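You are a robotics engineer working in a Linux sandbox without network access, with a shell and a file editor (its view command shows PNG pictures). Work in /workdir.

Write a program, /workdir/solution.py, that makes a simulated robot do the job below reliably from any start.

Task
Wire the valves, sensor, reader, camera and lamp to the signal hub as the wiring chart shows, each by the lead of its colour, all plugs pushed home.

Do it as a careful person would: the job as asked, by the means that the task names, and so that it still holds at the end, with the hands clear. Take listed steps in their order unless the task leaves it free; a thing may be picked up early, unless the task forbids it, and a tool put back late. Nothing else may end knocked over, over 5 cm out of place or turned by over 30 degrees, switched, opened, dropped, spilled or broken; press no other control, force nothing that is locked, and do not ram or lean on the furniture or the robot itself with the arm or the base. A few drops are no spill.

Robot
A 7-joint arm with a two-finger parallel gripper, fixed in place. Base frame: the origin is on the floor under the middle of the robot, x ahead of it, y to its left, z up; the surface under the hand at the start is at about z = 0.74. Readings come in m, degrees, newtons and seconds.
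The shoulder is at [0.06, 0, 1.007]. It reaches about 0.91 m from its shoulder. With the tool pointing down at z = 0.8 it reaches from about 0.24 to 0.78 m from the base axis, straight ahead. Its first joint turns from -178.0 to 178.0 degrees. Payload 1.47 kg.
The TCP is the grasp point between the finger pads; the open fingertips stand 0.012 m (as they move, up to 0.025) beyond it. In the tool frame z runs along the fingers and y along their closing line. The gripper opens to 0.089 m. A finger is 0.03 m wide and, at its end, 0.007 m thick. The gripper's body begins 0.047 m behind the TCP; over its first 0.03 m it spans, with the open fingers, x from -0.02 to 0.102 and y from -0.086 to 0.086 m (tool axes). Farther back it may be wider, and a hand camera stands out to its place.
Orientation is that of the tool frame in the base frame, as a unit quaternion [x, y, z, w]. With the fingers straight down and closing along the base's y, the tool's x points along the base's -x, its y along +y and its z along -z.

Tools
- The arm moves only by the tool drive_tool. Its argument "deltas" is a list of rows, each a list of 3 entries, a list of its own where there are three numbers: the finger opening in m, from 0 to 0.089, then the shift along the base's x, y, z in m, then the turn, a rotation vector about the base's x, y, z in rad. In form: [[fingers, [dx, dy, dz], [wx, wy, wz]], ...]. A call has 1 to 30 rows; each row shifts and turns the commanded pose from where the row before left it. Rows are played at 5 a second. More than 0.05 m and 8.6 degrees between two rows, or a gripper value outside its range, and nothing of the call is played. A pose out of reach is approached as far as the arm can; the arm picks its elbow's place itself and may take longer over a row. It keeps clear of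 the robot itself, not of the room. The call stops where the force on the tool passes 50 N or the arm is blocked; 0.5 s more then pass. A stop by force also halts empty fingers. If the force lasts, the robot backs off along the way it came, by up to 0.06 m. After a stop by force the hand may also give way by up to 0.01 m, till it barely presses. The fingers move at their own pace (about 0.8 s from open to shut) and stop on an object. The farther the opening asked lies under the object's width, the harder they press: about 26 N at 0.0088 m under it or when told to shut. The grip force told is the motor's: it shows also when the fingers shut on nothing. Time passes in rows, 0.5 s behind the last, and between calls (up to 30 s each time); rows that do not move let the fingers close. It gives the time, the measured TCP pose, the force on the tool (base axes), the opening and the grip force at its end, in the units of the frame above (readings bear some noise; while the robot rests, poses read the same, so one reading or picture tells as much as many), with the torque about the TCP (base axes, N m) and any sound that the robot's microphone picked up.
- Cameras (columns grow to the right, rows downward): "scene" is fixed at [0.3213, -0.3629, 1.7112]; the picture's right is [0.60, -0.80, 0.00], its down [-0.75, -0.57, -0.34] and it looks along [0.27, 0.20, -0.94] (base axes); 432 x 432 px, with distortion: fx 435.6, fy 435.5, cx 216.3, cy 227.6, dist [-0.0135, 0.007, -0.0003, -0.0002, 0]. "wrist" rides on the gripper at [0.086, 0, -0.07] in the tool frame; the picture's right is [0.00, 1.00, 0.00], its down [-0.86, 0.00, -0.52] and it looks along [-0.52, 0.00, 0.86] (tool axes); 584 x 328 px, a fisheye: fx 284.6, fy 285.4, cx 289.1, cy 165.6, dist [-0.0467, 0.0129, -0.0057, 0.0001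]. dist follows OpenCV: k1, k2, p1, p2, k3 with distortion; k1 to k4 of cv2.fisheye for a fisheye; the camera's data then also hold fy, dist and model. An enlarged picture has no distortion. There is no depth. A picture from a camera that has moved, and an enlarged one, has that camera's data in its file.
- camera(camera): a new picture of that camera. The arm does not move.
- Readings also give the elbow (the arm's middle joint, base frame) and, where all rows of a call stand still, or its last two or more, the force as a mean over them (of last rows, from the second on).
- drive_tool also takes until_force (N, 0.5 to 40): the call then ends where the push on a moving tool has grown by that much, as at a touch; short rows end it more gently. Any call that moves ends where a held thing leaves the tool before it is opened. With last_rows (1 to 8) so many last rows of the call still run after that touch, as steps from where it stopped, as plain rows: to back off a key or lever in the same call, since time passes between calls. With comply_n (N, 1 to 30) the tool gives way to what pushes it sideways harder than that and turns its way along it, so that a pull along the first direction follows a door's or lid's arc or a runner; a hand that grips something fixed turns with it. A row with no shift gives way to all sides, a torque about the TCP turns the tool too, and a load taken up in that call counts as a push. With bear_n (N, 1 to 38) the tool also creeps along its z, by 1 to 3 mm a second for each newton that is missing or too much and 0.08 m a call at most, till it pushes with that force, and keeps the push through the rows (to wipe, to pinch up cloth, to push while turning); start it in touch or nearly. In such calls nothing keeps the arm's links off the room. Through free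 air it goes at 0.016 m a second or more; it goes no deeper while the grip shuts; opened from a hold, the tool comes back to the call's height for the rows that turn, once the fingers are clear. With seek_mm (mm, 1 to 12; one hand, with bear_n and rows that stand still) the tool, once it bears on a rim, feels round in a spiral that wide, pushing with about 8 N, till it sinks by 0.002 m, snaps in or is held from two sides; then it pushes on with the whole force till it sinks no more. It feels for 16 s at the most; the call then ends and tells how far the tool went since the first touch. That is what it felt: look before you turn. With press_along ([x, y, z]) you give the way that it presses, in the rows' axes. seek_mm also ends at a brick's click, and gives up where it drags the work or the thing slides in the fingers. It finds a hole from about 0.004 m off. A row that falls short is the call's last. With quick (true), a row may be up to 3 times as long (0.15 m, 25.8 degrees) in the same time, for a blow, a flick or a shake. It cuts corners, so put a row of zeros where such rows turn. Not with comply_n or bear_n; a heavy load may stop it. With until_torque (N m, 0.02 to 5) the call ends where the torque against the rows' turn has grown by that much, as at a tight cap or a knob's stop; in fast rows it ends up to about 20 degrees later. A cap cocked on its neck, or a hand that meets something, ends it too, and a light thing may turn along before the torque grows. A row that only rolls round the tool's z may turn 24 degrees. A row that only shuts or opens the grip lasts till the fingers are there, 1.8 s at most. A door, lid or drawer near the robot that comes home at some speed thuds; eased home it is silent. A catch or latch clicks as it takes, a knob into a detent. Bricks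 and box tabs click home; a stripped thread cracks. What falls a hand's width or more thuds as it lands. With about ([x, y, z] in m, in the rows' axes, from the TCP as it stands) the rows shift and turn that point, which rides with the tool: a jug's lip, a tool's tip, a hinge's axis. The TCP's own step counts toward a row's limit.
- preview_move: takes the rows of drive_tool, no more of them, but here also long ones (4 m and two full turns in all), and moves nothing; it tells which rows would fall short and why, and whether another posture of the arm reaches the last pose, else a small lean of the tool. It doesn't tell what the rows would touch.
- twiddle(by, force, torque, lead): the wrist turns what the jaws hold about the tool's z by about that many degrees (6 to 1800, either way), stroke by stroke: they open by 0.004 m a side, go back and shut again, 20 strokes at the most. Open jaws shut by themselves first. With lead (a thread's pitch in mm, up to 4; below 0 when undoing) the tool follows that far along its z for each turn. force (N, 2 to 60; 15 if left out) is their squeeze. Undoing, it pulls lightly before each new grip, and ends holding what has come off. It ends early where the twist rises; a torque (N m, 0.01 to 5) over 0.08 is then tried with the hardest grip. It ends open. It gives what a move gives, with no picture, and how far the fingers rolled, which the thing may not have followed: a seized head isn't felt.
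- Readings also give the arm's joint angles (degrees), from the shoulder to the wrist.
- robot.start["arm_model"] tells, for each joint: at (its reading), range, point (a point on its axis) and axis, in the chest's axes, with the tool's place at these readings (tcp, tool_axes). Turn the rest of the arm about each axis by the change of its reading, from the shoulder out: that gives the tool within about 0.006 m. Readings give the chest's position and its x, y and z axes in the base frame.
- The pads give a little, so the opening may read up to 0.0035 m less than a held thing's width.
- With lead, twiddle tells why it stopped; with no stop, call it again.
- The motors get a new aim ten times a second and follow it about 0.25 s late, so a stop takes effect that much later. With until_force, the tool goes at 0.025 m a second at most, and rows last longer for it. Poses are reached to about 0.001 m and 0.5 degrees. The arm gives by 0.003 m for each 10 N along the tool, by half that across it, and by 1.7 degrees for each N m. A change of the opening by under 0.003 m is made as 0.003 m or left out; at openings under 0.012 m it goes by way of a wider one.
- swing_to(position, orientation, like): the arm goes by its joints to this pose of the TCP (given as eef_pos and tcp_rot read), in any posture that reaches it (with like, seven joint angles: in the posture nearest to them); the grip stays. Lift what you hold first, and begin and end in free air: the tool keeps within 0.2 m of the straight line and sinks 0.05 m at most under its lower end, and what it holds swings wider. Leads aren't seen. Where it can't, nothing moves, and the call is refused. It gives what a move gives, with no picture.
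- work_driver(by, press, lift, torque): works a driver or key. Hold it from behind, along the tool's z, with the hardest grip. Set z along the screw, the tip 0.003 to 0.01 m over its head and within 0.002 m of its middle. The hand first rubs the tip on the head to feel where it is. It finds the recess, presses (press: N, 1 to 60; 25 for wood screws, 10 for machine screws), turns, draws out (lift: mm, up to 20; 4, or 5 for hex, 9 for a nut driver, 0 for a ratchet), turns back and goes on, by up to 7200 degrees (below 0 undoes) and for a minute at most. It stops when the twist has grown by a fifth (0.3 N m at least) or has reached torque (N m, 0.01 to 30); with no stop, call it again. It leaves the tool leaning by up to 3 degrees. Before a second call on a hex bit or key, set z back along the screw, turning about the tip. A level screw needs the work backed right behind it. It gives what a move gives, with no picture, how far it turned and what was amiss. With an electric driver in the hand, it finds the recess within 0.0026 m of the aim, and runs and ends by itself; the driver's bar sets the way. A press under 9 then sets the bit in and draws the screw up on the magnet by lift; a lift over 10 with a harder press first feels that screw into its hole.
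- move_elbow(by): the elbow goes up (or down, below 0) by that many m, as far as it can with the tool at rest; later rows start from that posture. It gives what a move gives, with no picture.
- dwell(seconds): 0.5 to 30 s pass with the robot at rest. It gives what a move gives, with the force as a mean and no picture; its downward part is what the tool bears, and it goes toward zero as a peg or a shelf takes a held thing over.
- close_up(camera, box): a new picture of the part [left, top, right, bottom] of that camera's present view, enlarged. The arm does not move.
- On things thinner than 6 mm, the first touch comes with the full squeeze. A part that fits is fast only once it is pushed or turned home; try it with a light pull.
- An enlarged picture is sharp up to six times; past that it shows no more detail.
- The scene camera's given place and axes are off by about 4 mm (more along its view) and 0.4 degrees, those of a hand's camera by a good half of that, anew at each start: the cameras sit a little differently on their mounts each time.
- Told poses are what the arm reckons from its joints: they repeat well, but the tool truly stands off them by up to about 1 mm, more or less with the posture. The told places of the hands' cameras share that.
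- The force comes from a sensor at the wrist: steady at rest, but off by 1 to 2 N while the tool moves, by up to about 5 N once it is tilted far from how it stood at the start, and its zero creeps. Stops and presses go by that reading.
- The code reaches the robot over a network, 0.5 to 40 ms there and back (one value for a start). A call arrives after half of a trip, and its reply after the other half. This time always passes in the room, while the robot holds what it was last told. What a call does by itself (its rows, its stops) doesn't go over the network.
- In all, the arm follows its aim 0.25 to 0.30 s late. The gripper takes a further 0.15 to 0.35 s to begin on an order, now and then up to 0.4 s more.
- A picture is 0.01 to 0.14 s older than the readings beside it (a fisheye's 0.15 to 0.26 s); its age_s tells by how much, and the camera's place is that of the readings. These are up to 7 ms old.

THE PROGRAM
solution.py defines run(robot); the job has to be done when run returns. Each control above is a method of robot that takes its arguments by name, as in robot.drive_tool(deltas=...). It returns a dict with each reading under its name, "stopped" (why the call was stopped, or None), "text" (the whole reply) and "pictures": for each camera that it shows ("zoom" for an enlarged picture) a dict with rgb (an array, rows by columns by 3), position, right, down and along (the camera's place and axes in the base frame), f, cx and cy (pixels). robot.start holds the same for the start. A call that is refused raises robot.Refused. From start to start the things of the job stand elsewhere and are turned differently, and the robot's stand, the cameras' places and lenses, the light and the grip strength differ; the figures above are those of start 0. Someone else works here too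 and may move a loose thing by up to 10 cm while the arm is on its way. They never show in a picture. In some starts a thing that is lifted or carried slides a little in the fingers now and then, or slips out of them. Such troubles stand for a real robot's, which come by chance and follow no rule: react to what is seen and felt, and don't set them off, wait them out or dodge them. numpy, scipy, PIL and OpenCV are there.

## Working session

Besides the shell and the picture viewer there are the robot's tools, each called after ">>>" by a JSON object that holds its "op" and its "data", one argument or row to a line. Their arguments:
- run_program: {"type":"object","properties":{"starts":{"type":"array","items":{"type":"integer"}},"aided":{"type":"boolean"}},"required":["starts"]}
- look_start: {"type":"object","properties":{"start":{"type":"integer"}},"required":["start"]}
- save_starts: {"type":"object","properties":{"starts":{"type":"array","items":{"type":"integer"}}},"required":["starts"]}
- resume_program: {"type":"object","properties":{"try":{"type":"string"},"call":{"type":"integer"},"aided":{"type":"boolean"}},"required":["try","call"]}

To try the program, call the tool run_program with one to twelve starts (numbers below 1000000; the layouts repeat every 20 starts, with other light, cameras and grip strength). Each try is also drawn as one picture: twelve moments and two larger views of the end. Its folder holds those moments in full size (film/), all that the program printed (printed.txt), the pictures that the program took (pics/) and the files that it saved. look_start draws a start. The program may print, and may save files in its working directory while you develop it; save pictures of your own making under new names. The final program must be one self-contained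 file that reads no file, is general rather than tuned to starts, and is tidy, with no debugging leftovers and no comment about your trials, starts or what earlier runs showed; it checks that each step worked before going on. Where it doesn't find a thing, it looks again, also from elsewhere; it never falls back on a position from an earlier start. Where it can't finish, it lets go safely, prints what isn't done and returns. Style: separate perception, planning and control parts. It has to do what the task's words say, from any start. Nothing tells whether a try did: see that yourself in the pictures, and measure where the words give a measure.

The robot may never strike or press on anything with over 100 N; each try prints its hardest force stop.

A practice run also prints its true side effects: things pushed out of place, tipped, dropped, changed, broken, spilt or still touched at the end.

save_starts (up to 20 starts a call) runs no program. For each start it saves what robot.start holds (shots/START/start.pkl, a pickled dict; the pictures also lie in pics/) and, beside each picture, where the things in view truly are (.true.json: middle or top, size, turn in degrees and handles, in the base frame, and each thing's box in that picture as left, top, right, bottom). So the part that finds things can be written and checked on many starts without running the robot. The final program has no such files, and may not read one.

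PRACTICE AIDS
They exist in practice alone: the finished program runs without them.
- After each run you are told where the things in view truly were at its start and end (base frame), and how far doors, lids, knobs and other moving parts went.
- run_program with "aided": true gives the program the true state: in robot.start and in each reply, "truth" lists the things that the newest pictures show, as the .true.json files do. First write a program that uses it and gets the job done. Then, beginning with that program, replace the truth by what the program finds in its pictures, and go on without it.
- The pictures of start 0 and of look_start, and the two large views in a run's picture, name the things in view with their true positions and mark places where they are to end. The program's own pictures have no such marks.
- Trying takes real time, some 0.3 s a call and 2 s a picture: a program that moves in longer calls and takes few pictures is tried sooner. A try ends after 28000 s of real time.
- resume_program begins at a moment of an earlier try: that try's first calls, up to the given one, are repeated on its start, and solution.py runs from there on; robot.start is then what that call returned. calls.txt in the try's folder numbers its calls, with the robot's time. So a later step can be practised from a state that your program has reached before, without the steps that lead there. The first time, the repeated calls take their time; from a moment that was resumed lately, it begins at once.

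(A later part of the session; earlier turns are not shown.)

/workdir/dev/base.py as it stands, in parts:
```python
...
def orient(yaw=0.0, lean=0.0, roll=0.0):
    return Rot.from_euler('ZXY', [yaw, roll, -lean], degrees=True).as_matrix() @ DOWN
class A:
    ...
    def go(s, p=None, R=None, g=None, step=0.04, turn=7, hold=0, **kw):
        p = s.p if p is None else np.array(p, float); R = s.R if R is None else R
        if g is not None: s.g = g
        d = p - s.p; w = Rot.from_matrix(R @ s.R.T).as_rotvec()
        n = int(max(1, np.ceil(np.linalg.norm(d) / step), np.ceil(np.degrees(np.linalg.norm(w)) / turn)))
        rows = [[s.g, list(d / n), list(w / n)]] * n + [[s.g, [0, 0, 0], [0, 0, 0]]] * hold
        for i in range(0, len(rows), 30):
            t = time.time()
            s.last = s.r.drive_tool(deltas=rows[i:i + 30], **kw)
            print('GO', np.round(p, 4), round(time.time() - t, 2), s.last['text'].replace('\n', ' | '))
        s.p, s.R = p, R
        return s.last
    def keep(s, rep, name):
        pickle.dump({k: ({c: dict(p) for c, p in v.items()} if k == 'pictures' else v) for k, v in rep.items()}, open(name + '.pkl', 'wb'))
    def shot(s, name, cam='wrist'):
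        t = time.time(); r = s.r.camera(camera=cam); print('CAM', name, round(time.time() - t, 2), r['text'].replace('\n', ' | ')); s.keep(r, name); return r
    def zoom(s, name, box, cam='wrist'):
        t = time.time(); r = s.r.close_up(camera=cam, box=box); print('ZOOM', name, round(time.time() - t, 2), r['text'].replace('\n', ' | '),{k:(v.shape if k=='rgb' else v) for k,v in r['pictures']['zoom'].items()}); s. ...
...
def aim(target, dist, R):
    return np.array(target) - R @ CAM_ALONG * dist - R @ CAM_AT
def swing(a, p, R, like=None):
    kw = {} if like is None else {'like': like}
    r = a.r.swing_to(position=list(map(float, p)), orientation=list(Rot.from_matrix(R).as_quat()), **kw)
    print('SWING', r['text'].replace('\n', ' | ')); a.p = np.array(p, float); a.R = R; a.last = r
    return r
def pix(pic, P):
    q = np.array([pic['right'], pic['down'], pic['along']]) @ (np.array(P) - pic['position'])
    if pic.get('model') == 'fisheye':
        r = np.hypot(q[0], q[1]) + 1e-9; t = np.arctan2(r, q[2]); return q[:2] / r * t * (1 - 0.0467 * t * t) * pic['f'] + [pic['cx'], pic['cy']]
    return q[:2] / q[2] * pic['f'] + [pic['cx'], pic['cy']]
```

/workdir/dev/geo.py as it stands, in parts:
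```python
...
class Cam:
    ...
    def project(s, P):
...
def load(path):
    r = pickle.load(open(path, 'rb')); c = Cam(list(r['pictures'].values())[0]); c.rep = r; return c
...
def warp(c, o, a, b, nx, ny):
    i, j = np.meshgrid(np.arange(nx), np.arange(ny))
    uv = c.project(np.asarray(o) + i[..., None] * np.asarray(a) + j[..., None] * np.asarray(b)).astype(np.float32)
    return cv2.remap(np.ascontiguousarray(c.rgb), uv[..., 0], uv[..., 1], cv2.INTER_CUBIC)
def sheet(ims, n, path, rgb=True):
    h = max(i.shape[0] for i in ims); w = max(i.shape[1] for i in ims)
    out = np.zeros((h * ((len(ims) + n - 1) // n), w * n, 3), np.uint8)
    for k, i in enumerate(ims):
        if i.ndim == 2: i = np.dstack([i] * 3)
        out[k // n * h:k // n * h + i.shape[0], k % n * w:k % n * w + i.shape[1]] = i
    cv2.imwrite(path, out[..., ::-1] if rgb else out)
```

View /workdir/dev/a.png

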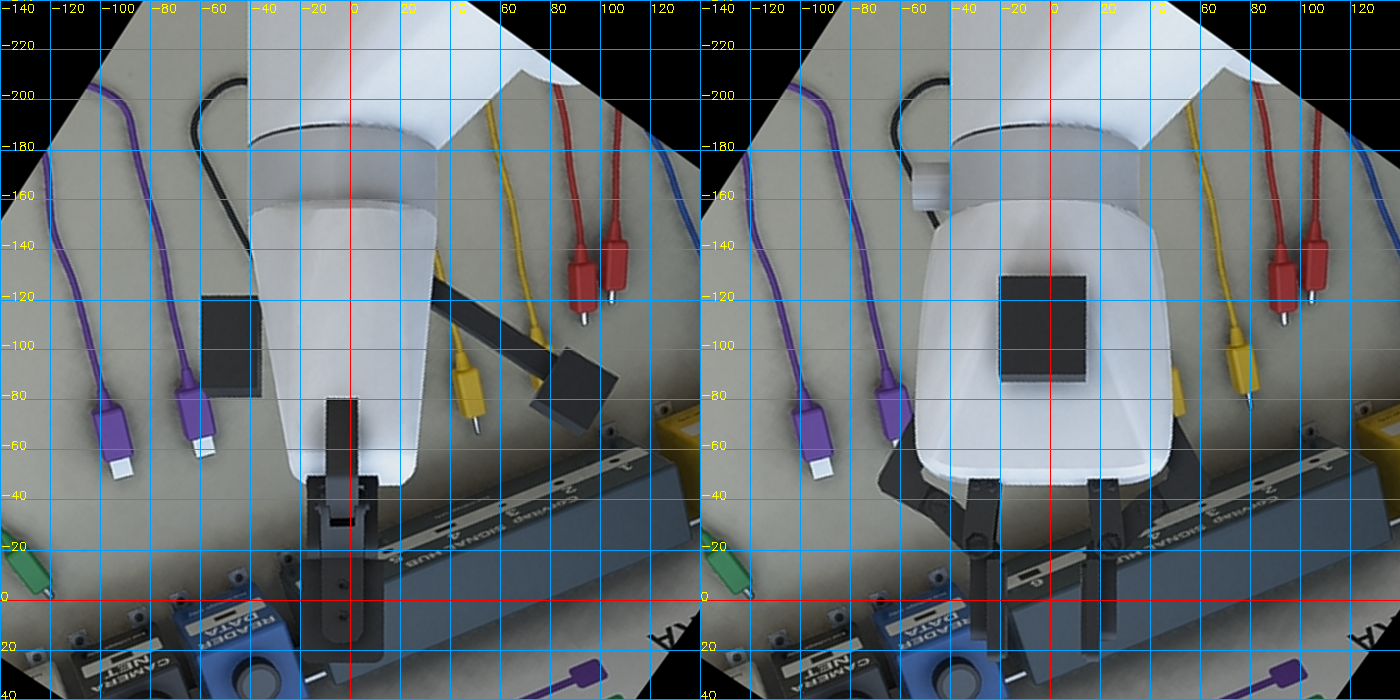

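View /workdir/dev/b.png

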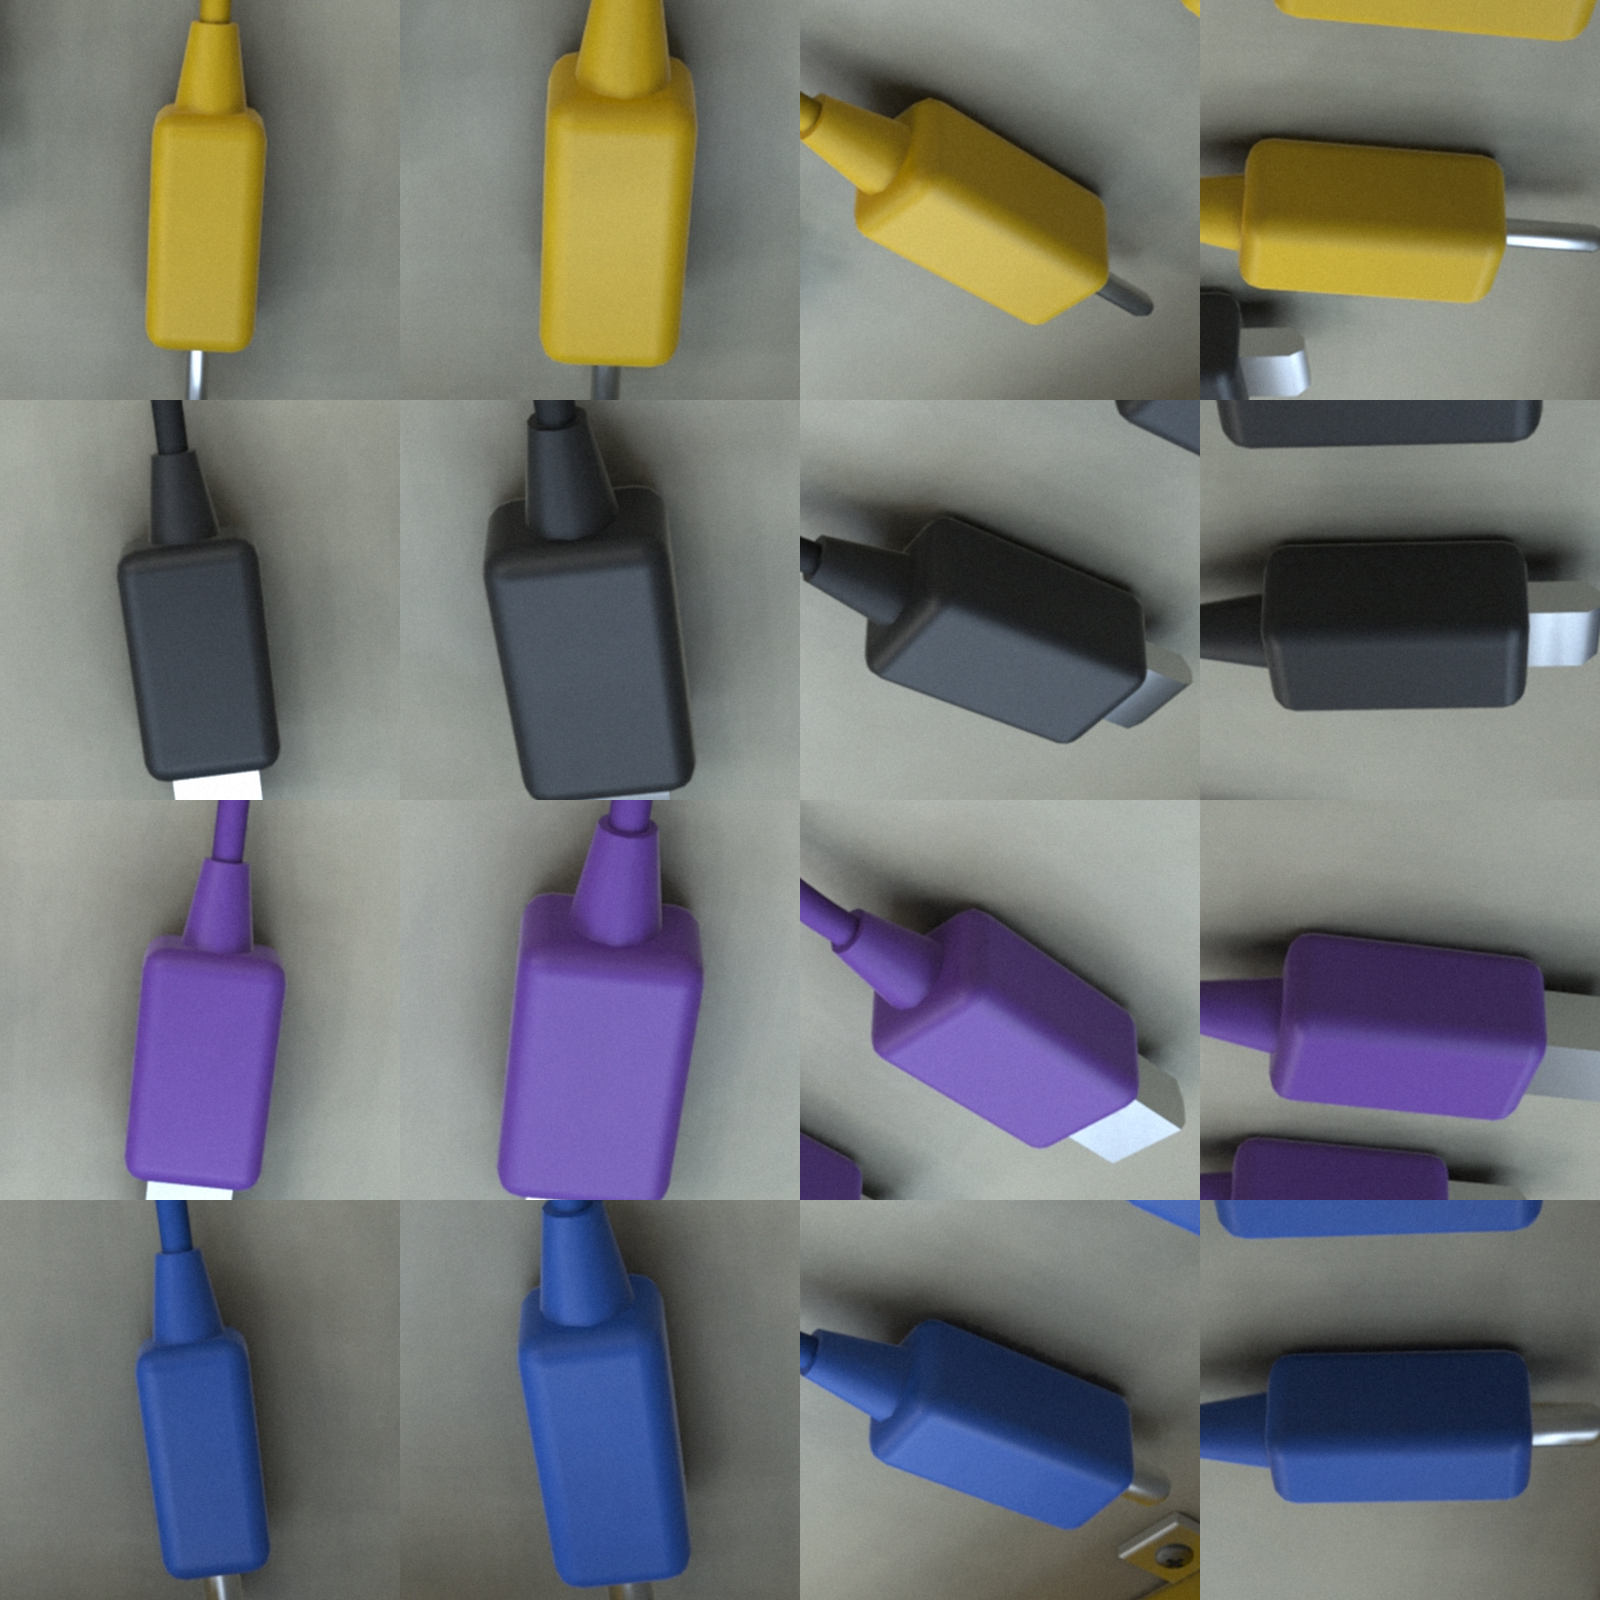

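```bash
cd /workdir/dev; cat > fitplug.py <<'EOF'
from geo import *
from scipy.optimize import least_squares
from scipy import ndimage as ndi
D='../runs/003_start0/'
def sphere(n=7):
    a=np.linspace(0,np.pi/2,n); t,p=np.meshgrid(a,a)
    return np.unique(np.round(np.stack([np.cos(t)*np.cos(p),np.cos(t)*np.sin(p),np.sin(t)],-1).reshape(-1,3),9),axis=0)
S=sphere(); SG=np.array([[a,b,c] for a in(-1,1) for b in(-1,1) for c in(-1,1)])
ang=np.linspace(0,2*np.pi,48,endpoint=False); C=np.stack([0*ang,np.cos(ang),np.sin(ang)],1)
def parts(m):
    L,W,H,r,Lb,r0,r1=m
    body=((np.array([L,W,H])/2-r+r*S)[None]*SG[:,None]).reshape(-1,3)-[L/2,0,0]
    boot=np.vstack([C*r0-[L,0,0],C*r1-[L+Lb,0,0]])
    return [body,boot]
def world(X,q): return X@Rot.from_euler('z',q[2]).as_matrix().T+[q[0],q[1],q[3]]
def adj(c,e):
    import copy; d=copy.copy(c); d.pos=c.pos+c.R@e[:3]; d.R=c.R@Rot.from_rotvec(e[3:]).as_matrix(); return d
def samples(c,m,q):
    P=parts(m); U=[c.project(world(X,q)).astype(np.float32) for X in P]; H=[cv2.convexHull(u,returnPoints=False)[:,0] for u in U]
    out=[]
    for k in (0,1):
        h=H[k]; u=U[k][h]; v=np.roll(u,-1,0); l=np.linalg.norm(v-u,axis=1); cum=np.r_[0,np.cumsum(l)]
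        for s in np.arange(0,cum[-1],4):
            i=np.searchsorted(cum,s,'right')-1; t=(s-cum[i])/l[i]; p=u[i]*(1-t)+v[i]*t; d=(v[i]-u[i])/l[i]; n=np.array([d[1],-d[0]])
            if n@(p-u.mean(0))<0: n=-n
            if cv2.pointPolygonTest(U[1-k][H[1-k]],(float(p[0]),float(p[1])),True)>-5: continue
            a,b=h[i],h[(i+1)%len(h)]
            X=P[k][a]*(1-t)+P[k][b]*t
            e=c.project(world(np.array([[-m[0]-m[4],0,0],[-m[0]-m[4]-0.02,0,0]]),q)); ed=(e[1]-e[0])/np.linalg.norm(e[1]-e[0])
            rad=0.0024*c.f[0]/np.linalg.norm(world(X,q)-c.pos)
            if (p-e[0])@ed>-rad and abs((p-e[0])@[ed[1],-ed[0]])<rad: continue
            out.append((k,a,b,t,p,n))
    return out
def edges(c,sm,rng):
    im=cv2.GaussianBlur(c.rgb.astype(np.float32),(0,0),0.8)
    p=np.array([s[4] for s in sm]); n=np.array([s[5] for s in sm]); t=np.arange(-rng,rng+.01,0.5)
    uv=(p[:,None]+n[:,None]*t[None,:,None]).astype(np.float32)
    pr=cv2.remap(im,uv[...,0],uv[...,1],cv2.INTER_CUBIC)
    g=np.linalg.norm(np.gradient(np.sqrt(np.maximum(pr,0)),axis=1),axis=2)
    i=np.clip(g.argmax(1),1,len(t)-2); r=np.arange(len(p)); a,b,cc=g[r,i-1],g[r,i],g[r,i+1]
    off=t[i]+0.5*np.clip(0.5*(a-cc)/(a-2*b+cc-1e-9),-1,1)
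    return p+n*off[:,None],b
names=['yel','bla','pur','blu']
cams={(n,k):load(D+f'{n}{k}.pkl') for n in names for k in range(4)}
M={n:np.array([.032,.015 if n in('yel','blu') else .019,.015,.002,.012,.005,.003]) for n in names}
Q={}
for n,(x,y,yaw,tl) in dict(yel=(.643,-.067,-3,.057),bla=(.616,-.159,8,.052),pur=(.592,-.237,-6,.056),blu=(.66,.116,8,.052)).items():
    yaw=np.radians(yaw); d=.044-tl/2-.004; Q[n]=np.array([x+d*np.cos(yaw),y+d*np.sin(yaw),yaw,.7475])
E={k:np.zeros(6) for k in cams}; G=np.zeros(6)
def pack(): return np.r_[G,*[M[n] for n in names],*[Q[n] for n in names],*[E[k] for k in cams]]
def unpack(x):
    return x[:6],{n:x[6+7*i:13+7*i] for i,n in enumerate(names)},{n:x[34+4*i:38+4*i] for i,n in enumerate(names)},{k:x[50+6*i:56+6*i] for i,k in enumerate(cams)}
for it,rng in enumerate([45,35,25,15,10,6,4,3,3]):
    obs={}
    for k,c in cams.items():
        cc=adj(c,G+E[k]); sm=samples(cc,M[k[0]],Q[k[0]]); e,w=edges(cc,sm,rng)
        obs[k]=(np.array([s[0] for s in sm]),np.array([s[1] for s in sm]),np.array([s[2] for s in sm]),np.array([s[3] for s in sm]),np.array([s[5] for s in sm]),e)
    M0=dict(M)
    def res(x):
        G,M,Q,E=unpack(x); r=[]
        for k,c in cams.items():
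            P=parts(M[k[0]]); A=np.vstack(P); pk,a,b,t,n,e=obs[k]; o=pk*len(P[0])
            X=A[a+o]*(1-t[:,None])+A[b+o]*t[:,None]
            r.append(((adj(c,G+E[k]).project(world(X,Q[k[0]]))-e)*n).sum(1)/max(1,rng/6))
            r.append(E[k]/np.r_[[.0004]*3,[.0007]*3])
        r.append(G/np.r_[[.002]*3,[.004]*3]*0.5)
        for n in names: r.append((M[n]-M0[n])/(.00003 if it<2 else .001)); r.append([(Q[n][3]-.7475)/.0003])
        return np.concatenate(r)
    s=least_squares(res,pack(),loss='soft_l1',f_scale=0.6,x_scale=0.001,max_nfev=8); G,M,Q,E=unpack(s.x)
    print(rng,np.median(abs(s.fun)),G*1000,flush=True)
for n in names: print(n,M[n]*1000,Q[n],np.degrees(Q[n][2]))
for k in cams: print(k,E[k]*1000)
ims=[]
for k,c in cams.items():
    cc=adj(c,G+E[k]); im=c.rgb.copy()
    for s in samples(cc,M[k[0]],Q[k[0]]): im[int(round(s[4][1]))%584,int(round(s[4][0]))%584]=(255,0,0)
    ims.append(im)
sheet([ims[i] for i in (1,2,5,6)],2,'a.png')
pickle.dump((G,M,Q,E),open('plugfit.pkl','wb'))
# rectified tips
ims=[]
for n in names:
  for k in (0,3):
    c=adj(cams[n,k],G+E[n,k]); q=Q[n]; ex=np.array([np.cos(q[2]),np.sin(q[2]),0]); ey=np.array([-ex[1],ex[0],0]); o=np.array([q[0],q[1],q[3]]); s=.00006
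    if k==0: im=warp(c,o-.003*ex+.009*ey,ex*s,-ey*s,350,300)
    else: im=warp(c,o-.003*ex+[0,0,.009]+ey*(.006 if n in('bla','pur') else 0),ex*s,np.array([0,0,-s]),350,300)
    for t in range(0,18,2): cv2.line(im,(int((t+3)/.06),0),(int((t+3)/.06),299 if t==0 else 20),(255,0,0))
    for t in range(-8,9,2): cv2.line(im,(330 if t else 0,int((t+9)/.06)),(349,int((t+9)/.06)),(255,0,0))
    ims.append(im)
sheet(ims,4,'b.png')
EOF
time python3 fitplug.py
```

```text
45 0.578280035747732 [-0.1517 -2.6223 -1.0339  0.5046 -0.0122  0.0008]
35 0.17818352434401916 [ 0.1582 -3.6132 -3.9375  0.7098  0.2386 -0.3473]
25 0.09992979478818245 [ 1.7405 -2.2634 -2.4415  7.5744 -1.2031 11.1955]
15 0.1375963773224507 [ 2.3929 -2.6934 -1.9617  5.4209 -4.0297 11.1615]
10 0.19762366267550244 [ 2.6246 -2.8087 -1.9416  4.7865 -5.1748 10.7094]
6 0.28796076051312736 [ 2.8497 -3.0872 -2.331   3.3453 -6.804  10.2127]
4 0.29066516029344647 [ 2.5569 -3.1351 -2.7014  2.9039 -5.5206  9.2934]
3 0.28654714535072057 [ 2.5418 -3.1415 -2.6986  2.8671 -5.3947  9.1167]
3 0.29099340512820293 [ 2.5192 -3.1507 -2.6802  2.8108 -5.2227  8.8261]
yel [31.8178 14.7099 15.3773  3.0964 10.8636  4.8108  2.9439] [ 0.6568 -0.0662 -0.0606  0.7475] -3.4718754245529775
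bla [31.6547 18.6034 15.1107  2.878  11.1312  4.6066  2.8552] [ 0.6328 -0.1557  0.1187  0.7475] 6.79839995309498
pur [31.7937 18.6525 15.2238  2.9341 11.0273  4.8891  2.9049] [ 0.6066 -0.2377 -0.1216  0.7475] -6.965035438287208
blu [31.8404 14.8796 15.2651  3.1602 10.9476  4.7226  2.9076] [0.6763 0.1199 0.1178 0.7475] 6.748617795970641
('yel', 0) [ 0.1109  0.0984  0.0991 -0.1094 -0.0156 -0.2534]
('yel', 1) [-0.7484  0.1139  0.7851 -0.0643 -0.366  -0.3888]
('yel', 2) [-0.0576 -0.1313 -0.5919 -0.074  -0.0625  0.1613]
('yel', 3) [-0.1499  0.1153 -0.0554 -0.1202 -0.0847  1.5315]
('bla', 0) [ 0.0249 -0.0166 -0.054  -0.0369  0.0231  0.474 ]
('bla', 1) [ 0.0618 -0.0778 -0.8963  0.1523  6.6192  0.0556]
('bla', 2) [ 0.1637 -0.0995  0.0418  0.091   0.1618 -0.2683]
('bla', 3) [0.1319 0.04   0.4947 0.0181 0.0683 0.1132]
('pur', 0) [-0.1249 -0.2517 -0.0606  0.117  -0.0858  0.2936]
('pur', 1) [ 0.1446  0.1308 -0.0094  0.041  -0.0199 -0.4633]
('pur', 2) [ 0.0352  0.0888 -0.0234 -0.1974  0.0333  0.1158]
('pur', 3) [ 0.0407 -0.0679  0.061   0.0941 -0.0419 -0.2907]
('blu', 0) [ 0.1092 -0.1245 -0.0915  0.0659  0.1521  0.1541]
('blu', 1) [-0.3981  0.7586  0.0987 -0.1935 -0.2434 -0.2986]
('blu', 2) [ 0.1394 -0.0092 -0.2905  0.1302  0.059  -0.1983]
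('blu', 3) [-0.123  -0.1494  0.2602  0.0843 -0.1363  0.2306]
real	0m58.423s
user	1m9.029s
sys	0m0.650s
```

View /workdir/dev/b.png

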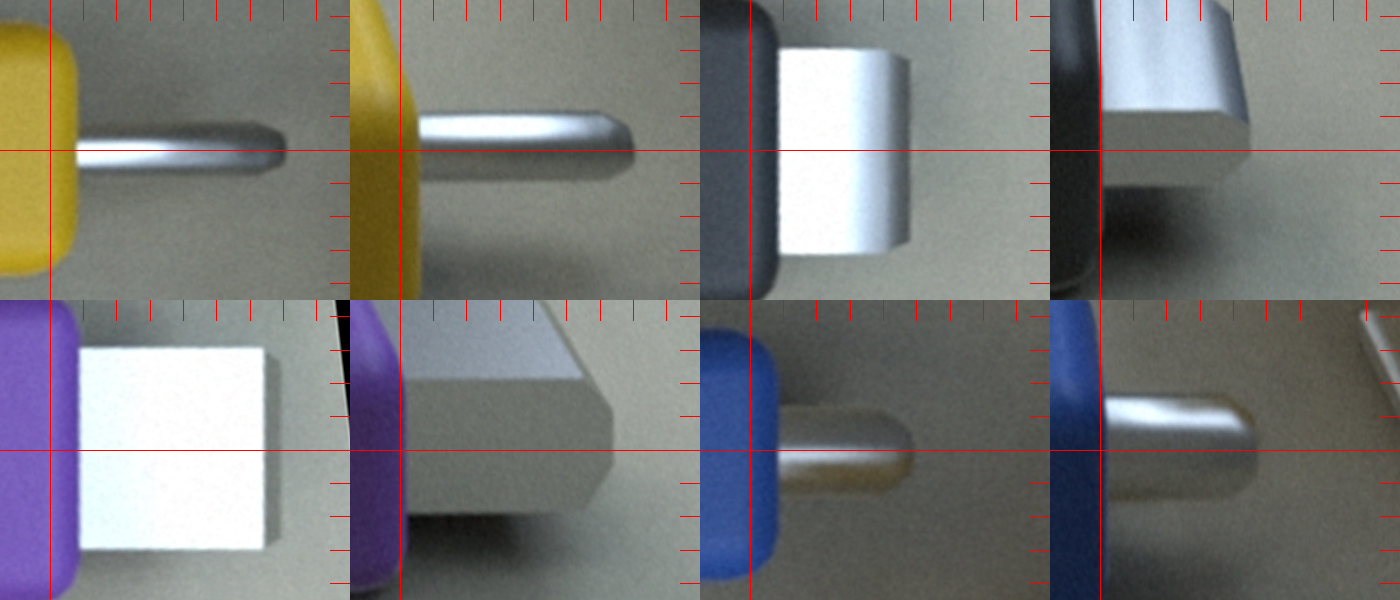

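```bash
cd /workdir; cat dev/base.py > solution.py; cat >> solution.py <<'EOF'
def run(robot):
    a = A(robot)
    def box(c, h): return [int(c[0]-h), int(c[1]-h), int(c[0]+h), int(c[1]+h)]
    t = np.array([0.714, -0.096, 0.782])
    views = [(0, -5, 0.30), (0, 20, 0.36), (0, 42, 0.32), (0, 25, 0.21), (35, 25, 0.27), (-35, 25, 0.27)]
    for k, (yaw, lean, d) in enumerate(views):
        R = orient(yaw, lean)
        a.go(aim(t, d, R), R, hold=3)
        pic = a.shot(f'c{k}w')['pictures']['wrist']
        a.zoom(f'c{k}', box(pix(pic, t), 150))
    for k, y in enumerate([0.13, -0.33]):
        R = orient(0 if k == 0 else -10, 30); t = np.array([0.714, y, 0.782])
        a.go(aim(t, 0.25, R), R, hold=3)
        pic = a.shot(f'e{k}w')['pictures']['wrist']
        a.zoom(f'e{k}', box(pix(pic, t), 150))
    a.go([0.55, -0.15, 0.9], orient(0, 10))
    # black plug
    yaw = 8; ex = np.array([np.cos(np.radians(yaw)), np.sin(np.radians(yaw)), 0])
    front = np.array([0.616, -0.159, 0.7475]) + 0.017 * ex
    R = orient(yaw, 10)
    grip = front - 0.022 * ex + [0, 0, 0.003]
    tcp = grip - R[:, 2] * 0.0165
    a.go(tcp + [0, 0, 0.04], R, g=0.034, hold=3)
    pic = a.shot('hoverw')['pictures']['wrist']
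    a.go(tcp + [0, 0, 0.006], R, hold=2)
    a.shot('low')
    a.go(tcp + [0, 0, -0.004], R, step=0.001, until_force=3)
    a.p = np.array(a.last['eef_pos'])
    a.go(a.p + [0, 0, 0.003], hold=2)
    a.go(g=0.0, hold=2)
    a.zoom('held0', [222, 110, 362, 250])
    a.go(a.p + [0, 0, 0.05], hold=2)
    a.shot('held1w')
    a.zoom('held1', [222, 110, 362, 250])
    R = orient(0, 10)
    off = R @ orient(yaw, 10).T @ (front - tcp)
    a.go(np.array([0.714 - 0.035, -0.116, 0.782]) - off, R, hold=3)
    a.shot('held2w')
    a.zoom('held2', [222, 110, 362, 250])
    a.shot('scene', 'scene')
EOF
```

```text
(no output)
```

>>> {"op": "run_program", "data": {
  "starts": [0],
  "aided": true
}}

```text
start 0: the program crashed; ended at 13 s after 18 calls; force stops 0; side effects: none; picture: runs/004_start0/film.png
truly, at the start (base frame, m): red lead middle [0.487, 0.058, 0.743]; red plug middle [0.596, 0.048, 0.747], turned -107.0 degrees; red plug middle [0.602, 0.024, 0.747], turned -101.0 degrees; blue lead middle [0.542, 0.125, 0.743]; blue plug middle [0.653, 0.168, 0.747], turned -82.0 degrees; blue plug middle [0.66, 0.116, 0.747], turned -82.0 degrees; yellow lead middle [0.527, -0.035, 0.743]; yellow plug middle [0.646, -0.015, 0.747], turned -93.0 degrees; yellow plug middle [0.643, -0.067, 0.747], turned -93.0 degrees; black lead middle [0.498, -0.149, 0.743]; black plug middle [0.61, -0.108, 0.747], turned -82.0 degrees; black plug middle [0.616, -0.159, 0.747], turned -82.0 degrees; green lead middle [0.54, -0.42, 0.743]; green plug middle [0.645, -0.365, 0.747], turned -75.0 degrees; green plug middle [0.658, -0.415, 0.747], turned -75.0 degrees; purple lead middle [0.472, -0.25, 0.743]
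truly, at the end (base frame, m): red lead middle [0.487, 0.058, 0.743]; red plug middle [0.596, 0.048, 0.747], turned -107.0 degrees; red plug middle [0.602, 0.024, 0.747], turned -101.0 degrees; blue lead middle [0.542, 0.125, 0.743]; blue plug middle [0.653, 0.168, 0.747], turned -82.0 degrees; blue plug middle [0.66, 0.116, 0.747], turned -82.0 degrees; yellow lead middle [0.527, -0.035, 0.743]; yellow plug middle [0.646, -0.015, 0.747], turned -93.0 degrees; yellow plug middle [0.643, -0.067, 0.747], turned -93.0 degrees; black lead middle [0.498, -0.149, 0.743]; black plug middle [0.61, -0.108, 0.747], turned -82.0 degrees; black plug middle [0.616, -0.159, 0.747], turned -82.0 degrees; green lead middle [0.54, -0.42, 0.743]; green plug middle [0.645, -0.365, 0.747], turned -75.0 degrees; green plug middle [0.658, -0.415, 0.747], turned -75.0 degrees; purple lead middle [0.472, -0.25, 0.743]
, 'age_s': 0.185, 'rgb': (584, 584, 3)}
GO [ 0.6184 -0.163   0.9053] 1.09 time_s: 9.9 | eef_pos: [0.6293, -0.1393, 0.8921] | tcp_rot: [-0.185, 0.958, 0.041, 0.213] | force: [0.1, 0.4, -0.2] | moment: [-0.01, 0.02, -0.02] | opening: 0.0887 | grip_force: 0.1 | joint angles: [95.3, -93.0, -77.1, 111.1, -90.1, 78.1, -175.6] | elbow: [0.1381, -0.287, 1.003] | out of reach, approached as far as the arm can: row 4 (row 4: joint 7 at its end (1 is at the shoulder); short by 0.014 m and 6.0 degrees) | joints allow a turn about the tool's z of: [350.0, 0.0] | chest position: [-0.0001, 0.0001, 1.007] | chest axes: [[1.0, -0.0001, 0.0], [0.0001, 1.0, 0.0], [0.0, 0.0, 1.0]]
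CAM c4w 1.49 taken
ZOOM c4 1.33 1.49 times; it has an f, cx and cy of its own {'position': array([ 0.5292, -0.1785,  0.9193]), 'right': array([-3.721e-01,  9.282e-01, -2.000e-04]), 'down': array([0.516 , 0.207 , 0.8312]), 'along': array([ 0.7715,  0.3093, -0.556 ]), 'f': 425.0, 'cx': 269.5, 'cy': 298.4, 'age_s': 0.163, 'rgb': (584, 584, 3)}
GO [ 0.6184 -0.029   0.9053] 1.93 time_s: 13.1 | eef_pos: [0.6294, -0.0045, 0.8924] | tcp_rot: [0.398, 0.892, -0.086, 0.197] | force: [-0.4, 0.5, 0.4] | mean force: [-0.38, 0.53, 0.26] | moment: [-0.05, -0.03, 0.0] | opening: 0.0887 | grip_force: 0.1 | joint angles: [120.8, -76.7, -81.2, 111.5, -99.0, 97.6, -80.5] | elbow: [0.2492, -0.217, 1.0819] | joints allow a turn about the tool's z of: [270.0, -90.0] | chest position: [-0.0001, 0.0001, 1.007] | chest axes: [[1.0, 0.0, 0.0], [0.0, 1.0, 0.0], [0.0, 0.0, 1.0]]
CAM c5w 2.2 taken
Traceback (most recent call last):
  File "solution.py", line 51, in run
    a.zoom(f'c{k}', box(pix(pic, t), 150))
    ~~~~~~^^^^^^^^^^^^^^^^^^^^^^^^^^^^^^^^
  File "solution.py", line 28, in zoom
    t = time.time(); r = s.r.close_up(camera=cam, box=box); print('ZOOM', name, round(time.time() - t, 2), r['text'].replace('\n', ' | '),{k:(v.shape if k=='rgb' else v) for k,v in r['pictures']['zoom'].items()}); s.keep(r, name); return r
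                         ~~~~~~~~~~~~^^^^^^^^^^^^^^^^^^^^^
Refused: 332 is not a number from 0 to 328
```

```bash
cd /workdir/dev; cat > kin.py <<'EOF'
from geo import *
DOWN = np.diag([-1.0, 1.0, -1.0])
def orient(yaw=0.0, lean=0.0, roll=0.0):
    return Rot.from_euler('ZXY', [yaw, roll, -lean], degrees=True).as_matrix() @ DOWN
class Kin:
    def __init__(s, st):
        m = st['arm_model']; s.q0 = np.radians(m['at']); s.lim = np.radians(m['range'])
        C = np.array(st['chest axes']).T; o = np.array(st['chest position'])
        s.P = np.array(m['point']) @ C.T + o; s.A = np.array(m['axis']) @ C.T; s.A /= np.linalg.norm(s.A, axis=1)[:, None]
        s.p = np.array(st['eef_pos']); s.R = Rot.from_quat(st['tcp_rot']).as_matrix()
    def fk(s, q):
        R = np.eye(3); t = np.zeros(3); P = []; A = []
        for p, a, d in zip(s.P, s.A, q - s.q0):
            P.append(R @ p + t); A.append(R @ a)
            Ri = cv2.Rodrigues(a * d)[0]; t = t + R @ (p - Ri @ p); R = R @ Ri
        p = R @ s.p + t; P = np.array(P); A = np.array(A)
        return p, R @ s.R, np.vstack([np.cross(A, p - P).T, A.T]), P
    def ik(s, p, R, q, fix=None):
        q = q.copy()
        for _ in range(80):
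            pp, RR, J, P = s.fk(q); e = np.r_[p - pp, 0.3 * cv2.Rodrigues(R @ RR.T)[0].ravel()]; J[3:] *= 0.3
            if fix is not None: J[:, fix] = 0
            if np.linalg.norm(e) < 1e-4: break
            d = J.T @ np.linalg.solve(J @ J.T + 1e-4 * np.eye(6), e); q += d * min(1, 0.3 / abs(d).max())
        return q, np.linalg.norm(e), P[3]
if __name__ == '__main__':
    K = Kin(pickle.load(open('../shots/0/start.pkl', 'rb')))
    np.set_printoptions(precision=0)
    for lean in (12, 20, 28):
      for x, y, yaw in [(.68, -.47, 0), (.68, -.40, 0), (.68, -.1, 0), (.68, .3, 0), (.64, .0, 35), (.64, .1, 35), (.55, -.4, 35), (.6, -.1, -30), (.6, .15, -30)]:
        out = []
        for q0 in ([90, -45, -100, 120, -70, 50, -130], [100, -85, -85, 120, -90, 60, -130], [-90, -45, 100, 120, 70, 50, 130],[-100, -85, 85, 120, 90, 60, 130]):
            q, e, el = K.ik(np.array([x, y, .785]), orient(yaw, lean), np.radians(q0), fix=1)
            out.append(f'j7={np.degrees(q[6]):5.0f} j4={np.degrees(q[3]):4.0f} j6={np.degrees(q[5]):4.0f}' if e < 1e-3 else '         --          ')
        print(lean, (x, y, yaw), ' | '.join(out))
EOF
python3 kin.py; python3 -c "
from geo import *
ims=[]
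for i in range(20):
    c=Cam(pickle.load(open(f'../shots/{i}/start.pkl','rb'))['pictures']['scene'])
    im=warp(c,[0.76,0.36,0.782],[0,-0.001,0],[-0.001,0,0],880,80)
    for y in range(-500,351,50): cv2.line(im,(360-y,70 if y else 0),(360-y,79),(255,0,0))
    im[46,::4]=(255,0,0); cv2.putText(im,str(i),(2,20),0,0.6,(255,255,0))
    ims.append(im)
sheet(ims,2,'a.png')
"
```

```text
12 (0.68, -0.47, 0)          --           |          --           |          --           |          --          
12 (0.68, -0.4, 0)          --           | j7= -192 j4=  53 j6=  74 |          --           | j7=  121 j4=  53 j6=  81
12 (0.68, -0.1, 0) j7= -165 j4=  99 j6=  38 | j7= -149 j4=  96 j6=  76 | j7=  142 j4=  99 j6=  40 | j7=  129 j4=  96 j6=  79
12 (0.68, 0.3, 0)          --           | j7= -119 j4=  76 j6=  81 |          --           | j7=  175 j4=  76 j6=  74
12 (0.64, 0.0, 35) j7= -190 j4= 109 j6=  38 | j7= -174 j4= 106 j6=  74 | j7=  104 j4= 107 j6=  48 | j7=   98 j4= 106 j6=  86
12 (0.64, 0.1, 35) j7= -178 j4= 108 j6=  38 | j7= -164 j4= 105 j6=  74 | j7=  116 j4= 107 j6=  45 | j7=  108 j4= 105 j6=  83
12 (0.55, -0.4, 35) j7= -254 j4=  89 j6=  47 | j7= -224 j4=  84 j6=  78 | j7=   81 j4=  87 j6=  53 | j7=   66 j4=  84 j6=  94
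12 (0.6, -0.1, -30) j7= -116 j4= 116 j6=  45 | j7= -111 j4= 115 j6=  83 | j7=  164 j4= 117 j6=  38 | j7=  154 j4= 114 j6=  75
12 (0.6, 0.15, -30) j7=  -91 j4= 110 j6=  51 | j7=  -85 j4= 109 j6=  89 | j7=  201 j4= 113 j6=  39 | j7=  185 j4= 109 j6=  74
20 (0.68, -0.47, 0)          --           | j7= -206 j4=  39 j6=  64 |          --           | j7=  119 j4=  38 j6=  74
20 (0.68, -0.4, 0)          --           | j7= -189 j4=  65 j6=  63 |          --           | j7=  112 j4=  65 j6=  77
20 (0.68, -0.1, 0) j7= -156 j4= 106 j6=  27 | j7= -145 j4= 103 j6=  67 | j7=  129 j4= 104 j6=  33 | j7=  124 j4= 103 j6=  73
20 (0.68, 0.3, 0) j7= -132 j4=  89 j6=  31 | j7= -112 j4=  85 j6=  77 | j7=  213 j4=  90 j6=  28 | j7=  173 j4=  84 j6=  63
20 (0.64, 0.0, 35) j7= -190 j4= 115 j6=  27 | j7= -174 j4= 111 j6=  63 | j7=   92 j4= 112 j6=  47 | j7=   93 j4= 112 j6=  85
20 (0.64, 0.1, 35) j7= -175 j4= 114 j6=  26 | j7= -162 j4= 111 j6=  64 | j7=  103 j4= 111 j6=  42 | j7=  103 j4= 111 j6=  81
20 (0.55, -0.4, 35) j7= -264 j4=  91 j6=  44 | j7= -228 j4=  86 j6=  70 | j7=   72 j4=  88 j6=  55 | j7=   62 j4=  86 j6=  98
20 (0.6, -0.1, -30) j7= -104 j4= 120 j6=  42 | j7= -106 j4= 121 j6=  80 | j7=  158 j4= 122 j6=  28 | j7=  152 j4= 120 j6=  66
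20 (0.6, 0.15, -30) j7=  -80 j4= 114 j6=  52 | j7=  -81 j4= 114 j6=  90 | j7=  205 j4= 118 j6=  28 | j7=  186 j4= 113 j6=  63
28 (0.68, -0.47, 0)          --           | j7= -203 j4=  54 j6=  53 |          --           | j7=  108 j4=  54 j6=  72
28 (0.68, -0.4, 0)          --           | j7= -188 j4=  73 j6=  51 |          --           | j7=  105 j4=  74 j6=  74
28 (0.68, -0.1, 0) j7= -143 j4= 109 j6=  17 | j7= -141 j4= 109 j6=  58 | j7=  113 j4= 108 j6=  27 | j7=  118 j4= 109 j6=  68
28 (0.68, 0.3, 0) j7= -110 j4=  93 j6=  28 | j7= -106 j4=  92 j6=  74 | j7=  215 j4=  97 j6=  16 | j7=  170 j4=  91 j6=  52
28 (0.64, 0.0, 35) j7= -193 j4= 120 j6=  15 | j7= -174 j4= 115 j6=  52 | j7=   81 j4= 115 j6=  48 | j7=   88 j4= 117 j6=  86
28 (0.64, 0.1, 35) j7= -170 j4= 118 j6=  14 | j7= -160 j4= 115 j6=  54 | j7=   90 j4= 115 j6=  41 | j7=   98 j4= 117 j6=  79
28 (0.55, -0.4, 35) j7= -275 j4=  92 j6=  44 | j7= -233 j4=  88 j6=  63 | j7=   65 j4=  88 j6=  58 | j7=   60 j4=  87 j6= 102
28 (0.6, -0.1, -30) j7=  -91 j4= 124 j6=  41 | j7= -101 j4= 126 j6=  77 | j7=  148 j4= 124 j6=  17 | j7=  149 j4= 125 j6=  56
28 (0.6, 0.15, -30) j7=  -70 j4= 117 j6=  55 | j7=  -76 j4= 118 j6=  93 | j7=  214 j4= 122 j6=  17 | j7=  188 j4= 117 j6=  52
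```

View /workdir/dev/a.png

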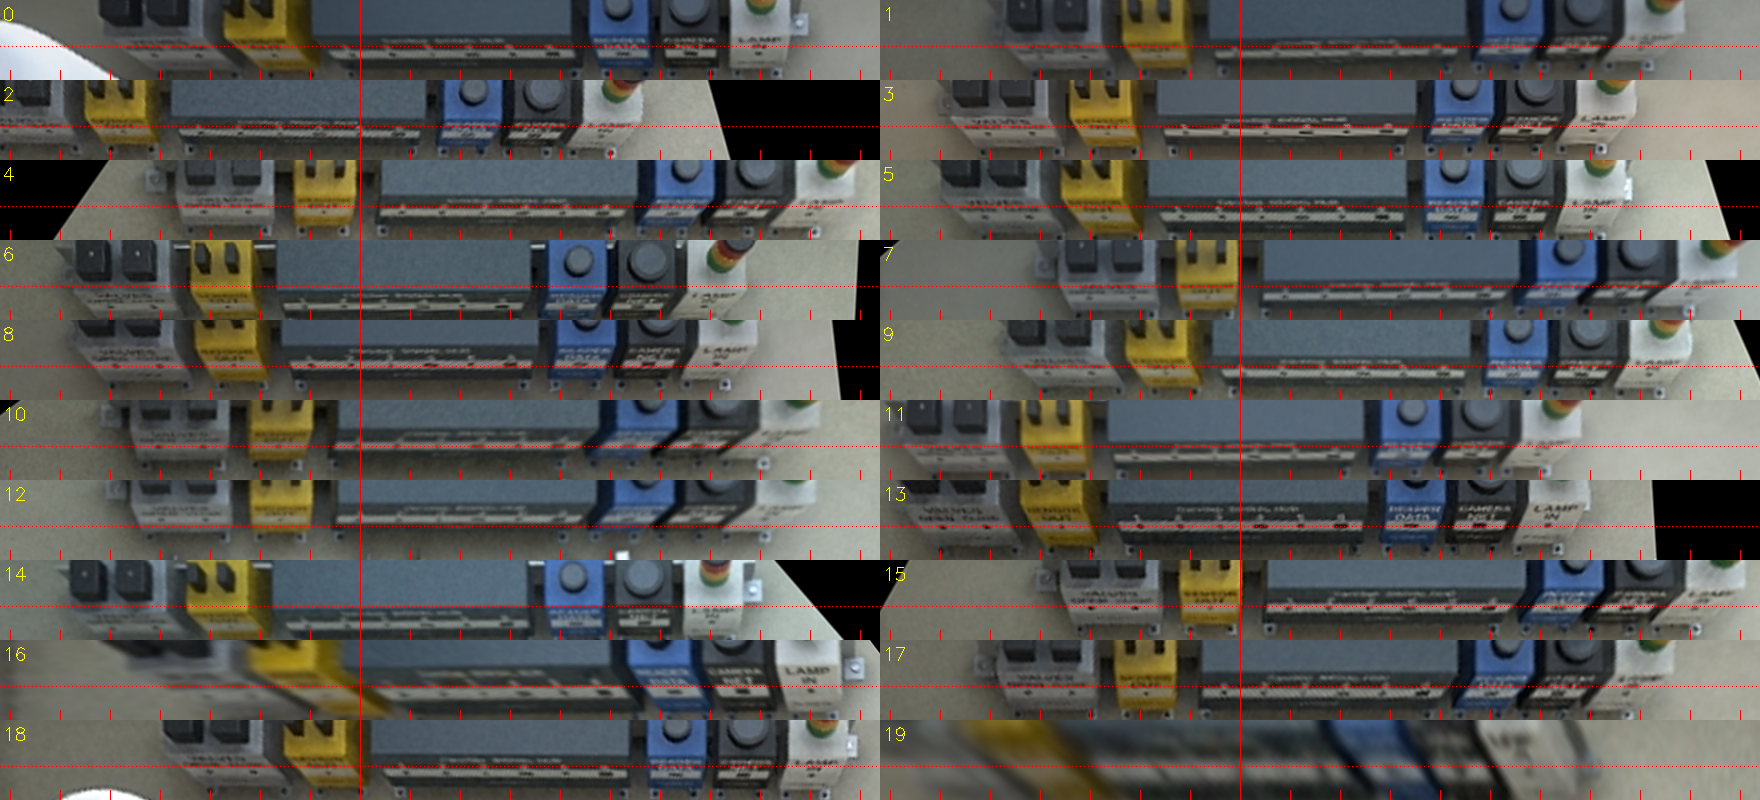

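```bash
cd /workdir; python3 - <<'EOF'
s=open('dev/base.py').read()
s=s.replace("""        s.p, s.R = p, R
        return s.last""","""        s.p, s.R = p, R
        if s.last['stopped'] or 'out of reach' in s.last['text']:
            s.p = np.array(s.last['eef_pos']); s.R = Rot.from_quat(s.last['tcp_rot']).as_matrix()
        return s.last""")
s=s.replace("s.last['text'].replace('\\n', ' | '))","s.last['text'].split('elbow')[0].replace('\\n', ' | '), [l for l in s.last['text'].split('elbow')[1].split('\\n')[1:] if not l.startswith(('chest','joints allow'))], s.last['stopped'])")
s=s.replace(""",{k:(v.shape if k=='rgb' else v) for k,v in r['pictures']['zoom'].items()}""","")
s+='''
def box(c, h):
    x = int(np.clip(c[0], h, 584 - h)); y = int(np.clip(c[1], h, 328 - h)); return [x - h, y - h, x + h, y + h]
'''
open('dev/base.py','w').write(s)
EOF
cat dev/base.py > solution.py; cat >> solution.py <<'EOF'
def run(robot):
    a = A(robot)
    swing(a, [0.5, -0.1, 1.0], orient(0, 20), like=[-95, -65, 95, 120, 80, 55, 130])
    t = np.array([0.714, -0.096, 0.782])
    views = [(0, -5, 0.30), (0, 20, 0.36), (0, 42, 0.32), (0, 25, 0.21), (35, 25, 0.27), (-30, 25, 0.27)]
    for k, (yaw, lean, d) in enumerate(views):
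        R = orient(yaw, lean)
        a.go(aim(t, d, R), R, hold=3)
        pic = a.shot(f'c{k}w')['pictures']['wrist']
        a.zoom(f'c{k}', box(pix(pic, t), 150))
    for k, y in enumerate([0.13, -0.33]):
        R = orient(0, 30); t = np.array([0.714, y, 0.782])
        a.go(aim(t, 0.25, R), R, hold=3)
        pic = a.shot(f'e{k}w')['pictures']['wrist']
        a.zoom(f'e{k}', box(pix(pic, t), 150))
    a.go([0.55, -0.15, 0.9], orient(0, 10))
    # black plug
    yaw = 8; ex = np.array([np.cos(np.radians(yaw)), np.sin(np.radians(yaw)), 0])
    front = np.array([0.616, -0.159, 0.7475]) + 0.017 * ex
    R = orient(yaw, 20)
    grip = front - 0.020 * ex + [0, 0, 0.003]
    tcp = grip - R[:, 2] * 0.0165
    a.go(tcp + [0, 0, 0.04], R, g=0.034, hold=3)
    pic = a.shot('hoverw')['pictures']['wrist']
    a.go(tcp + [0, 0, 0.006], R, hold=2)
    a.shot('low')
    a.go(tcp + [0, 0, -0.004], R, step=0.001, until_force=3)
    a.go(a.p + [0, 0, 0.003], R, hold=2)
    a.go(g=0.0, hold=2)
    a.zoom('held0', [222, 90, 362, 230])
    tcp = a.p
    a.go(a.p + [0, 0, 0.05], hold=2)
    a.shot('held1w')
    a.zoom('held1', [222, 90, 362, 230])
    R = orient(0, 20)
    off = R @ orient(yaw, 20).T @ (front - tcp)
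    print('OFF', list(off))
    a.go(np.array([0.714 - 0.035, -0.116, 0.772]) - off, R, hold=3)
    a.shot('held2w')
    a.zoom('held2', [222, 90, 362, 230])
    a.shot('scene', 'scene')
EOF
```

```text
(no output)
```

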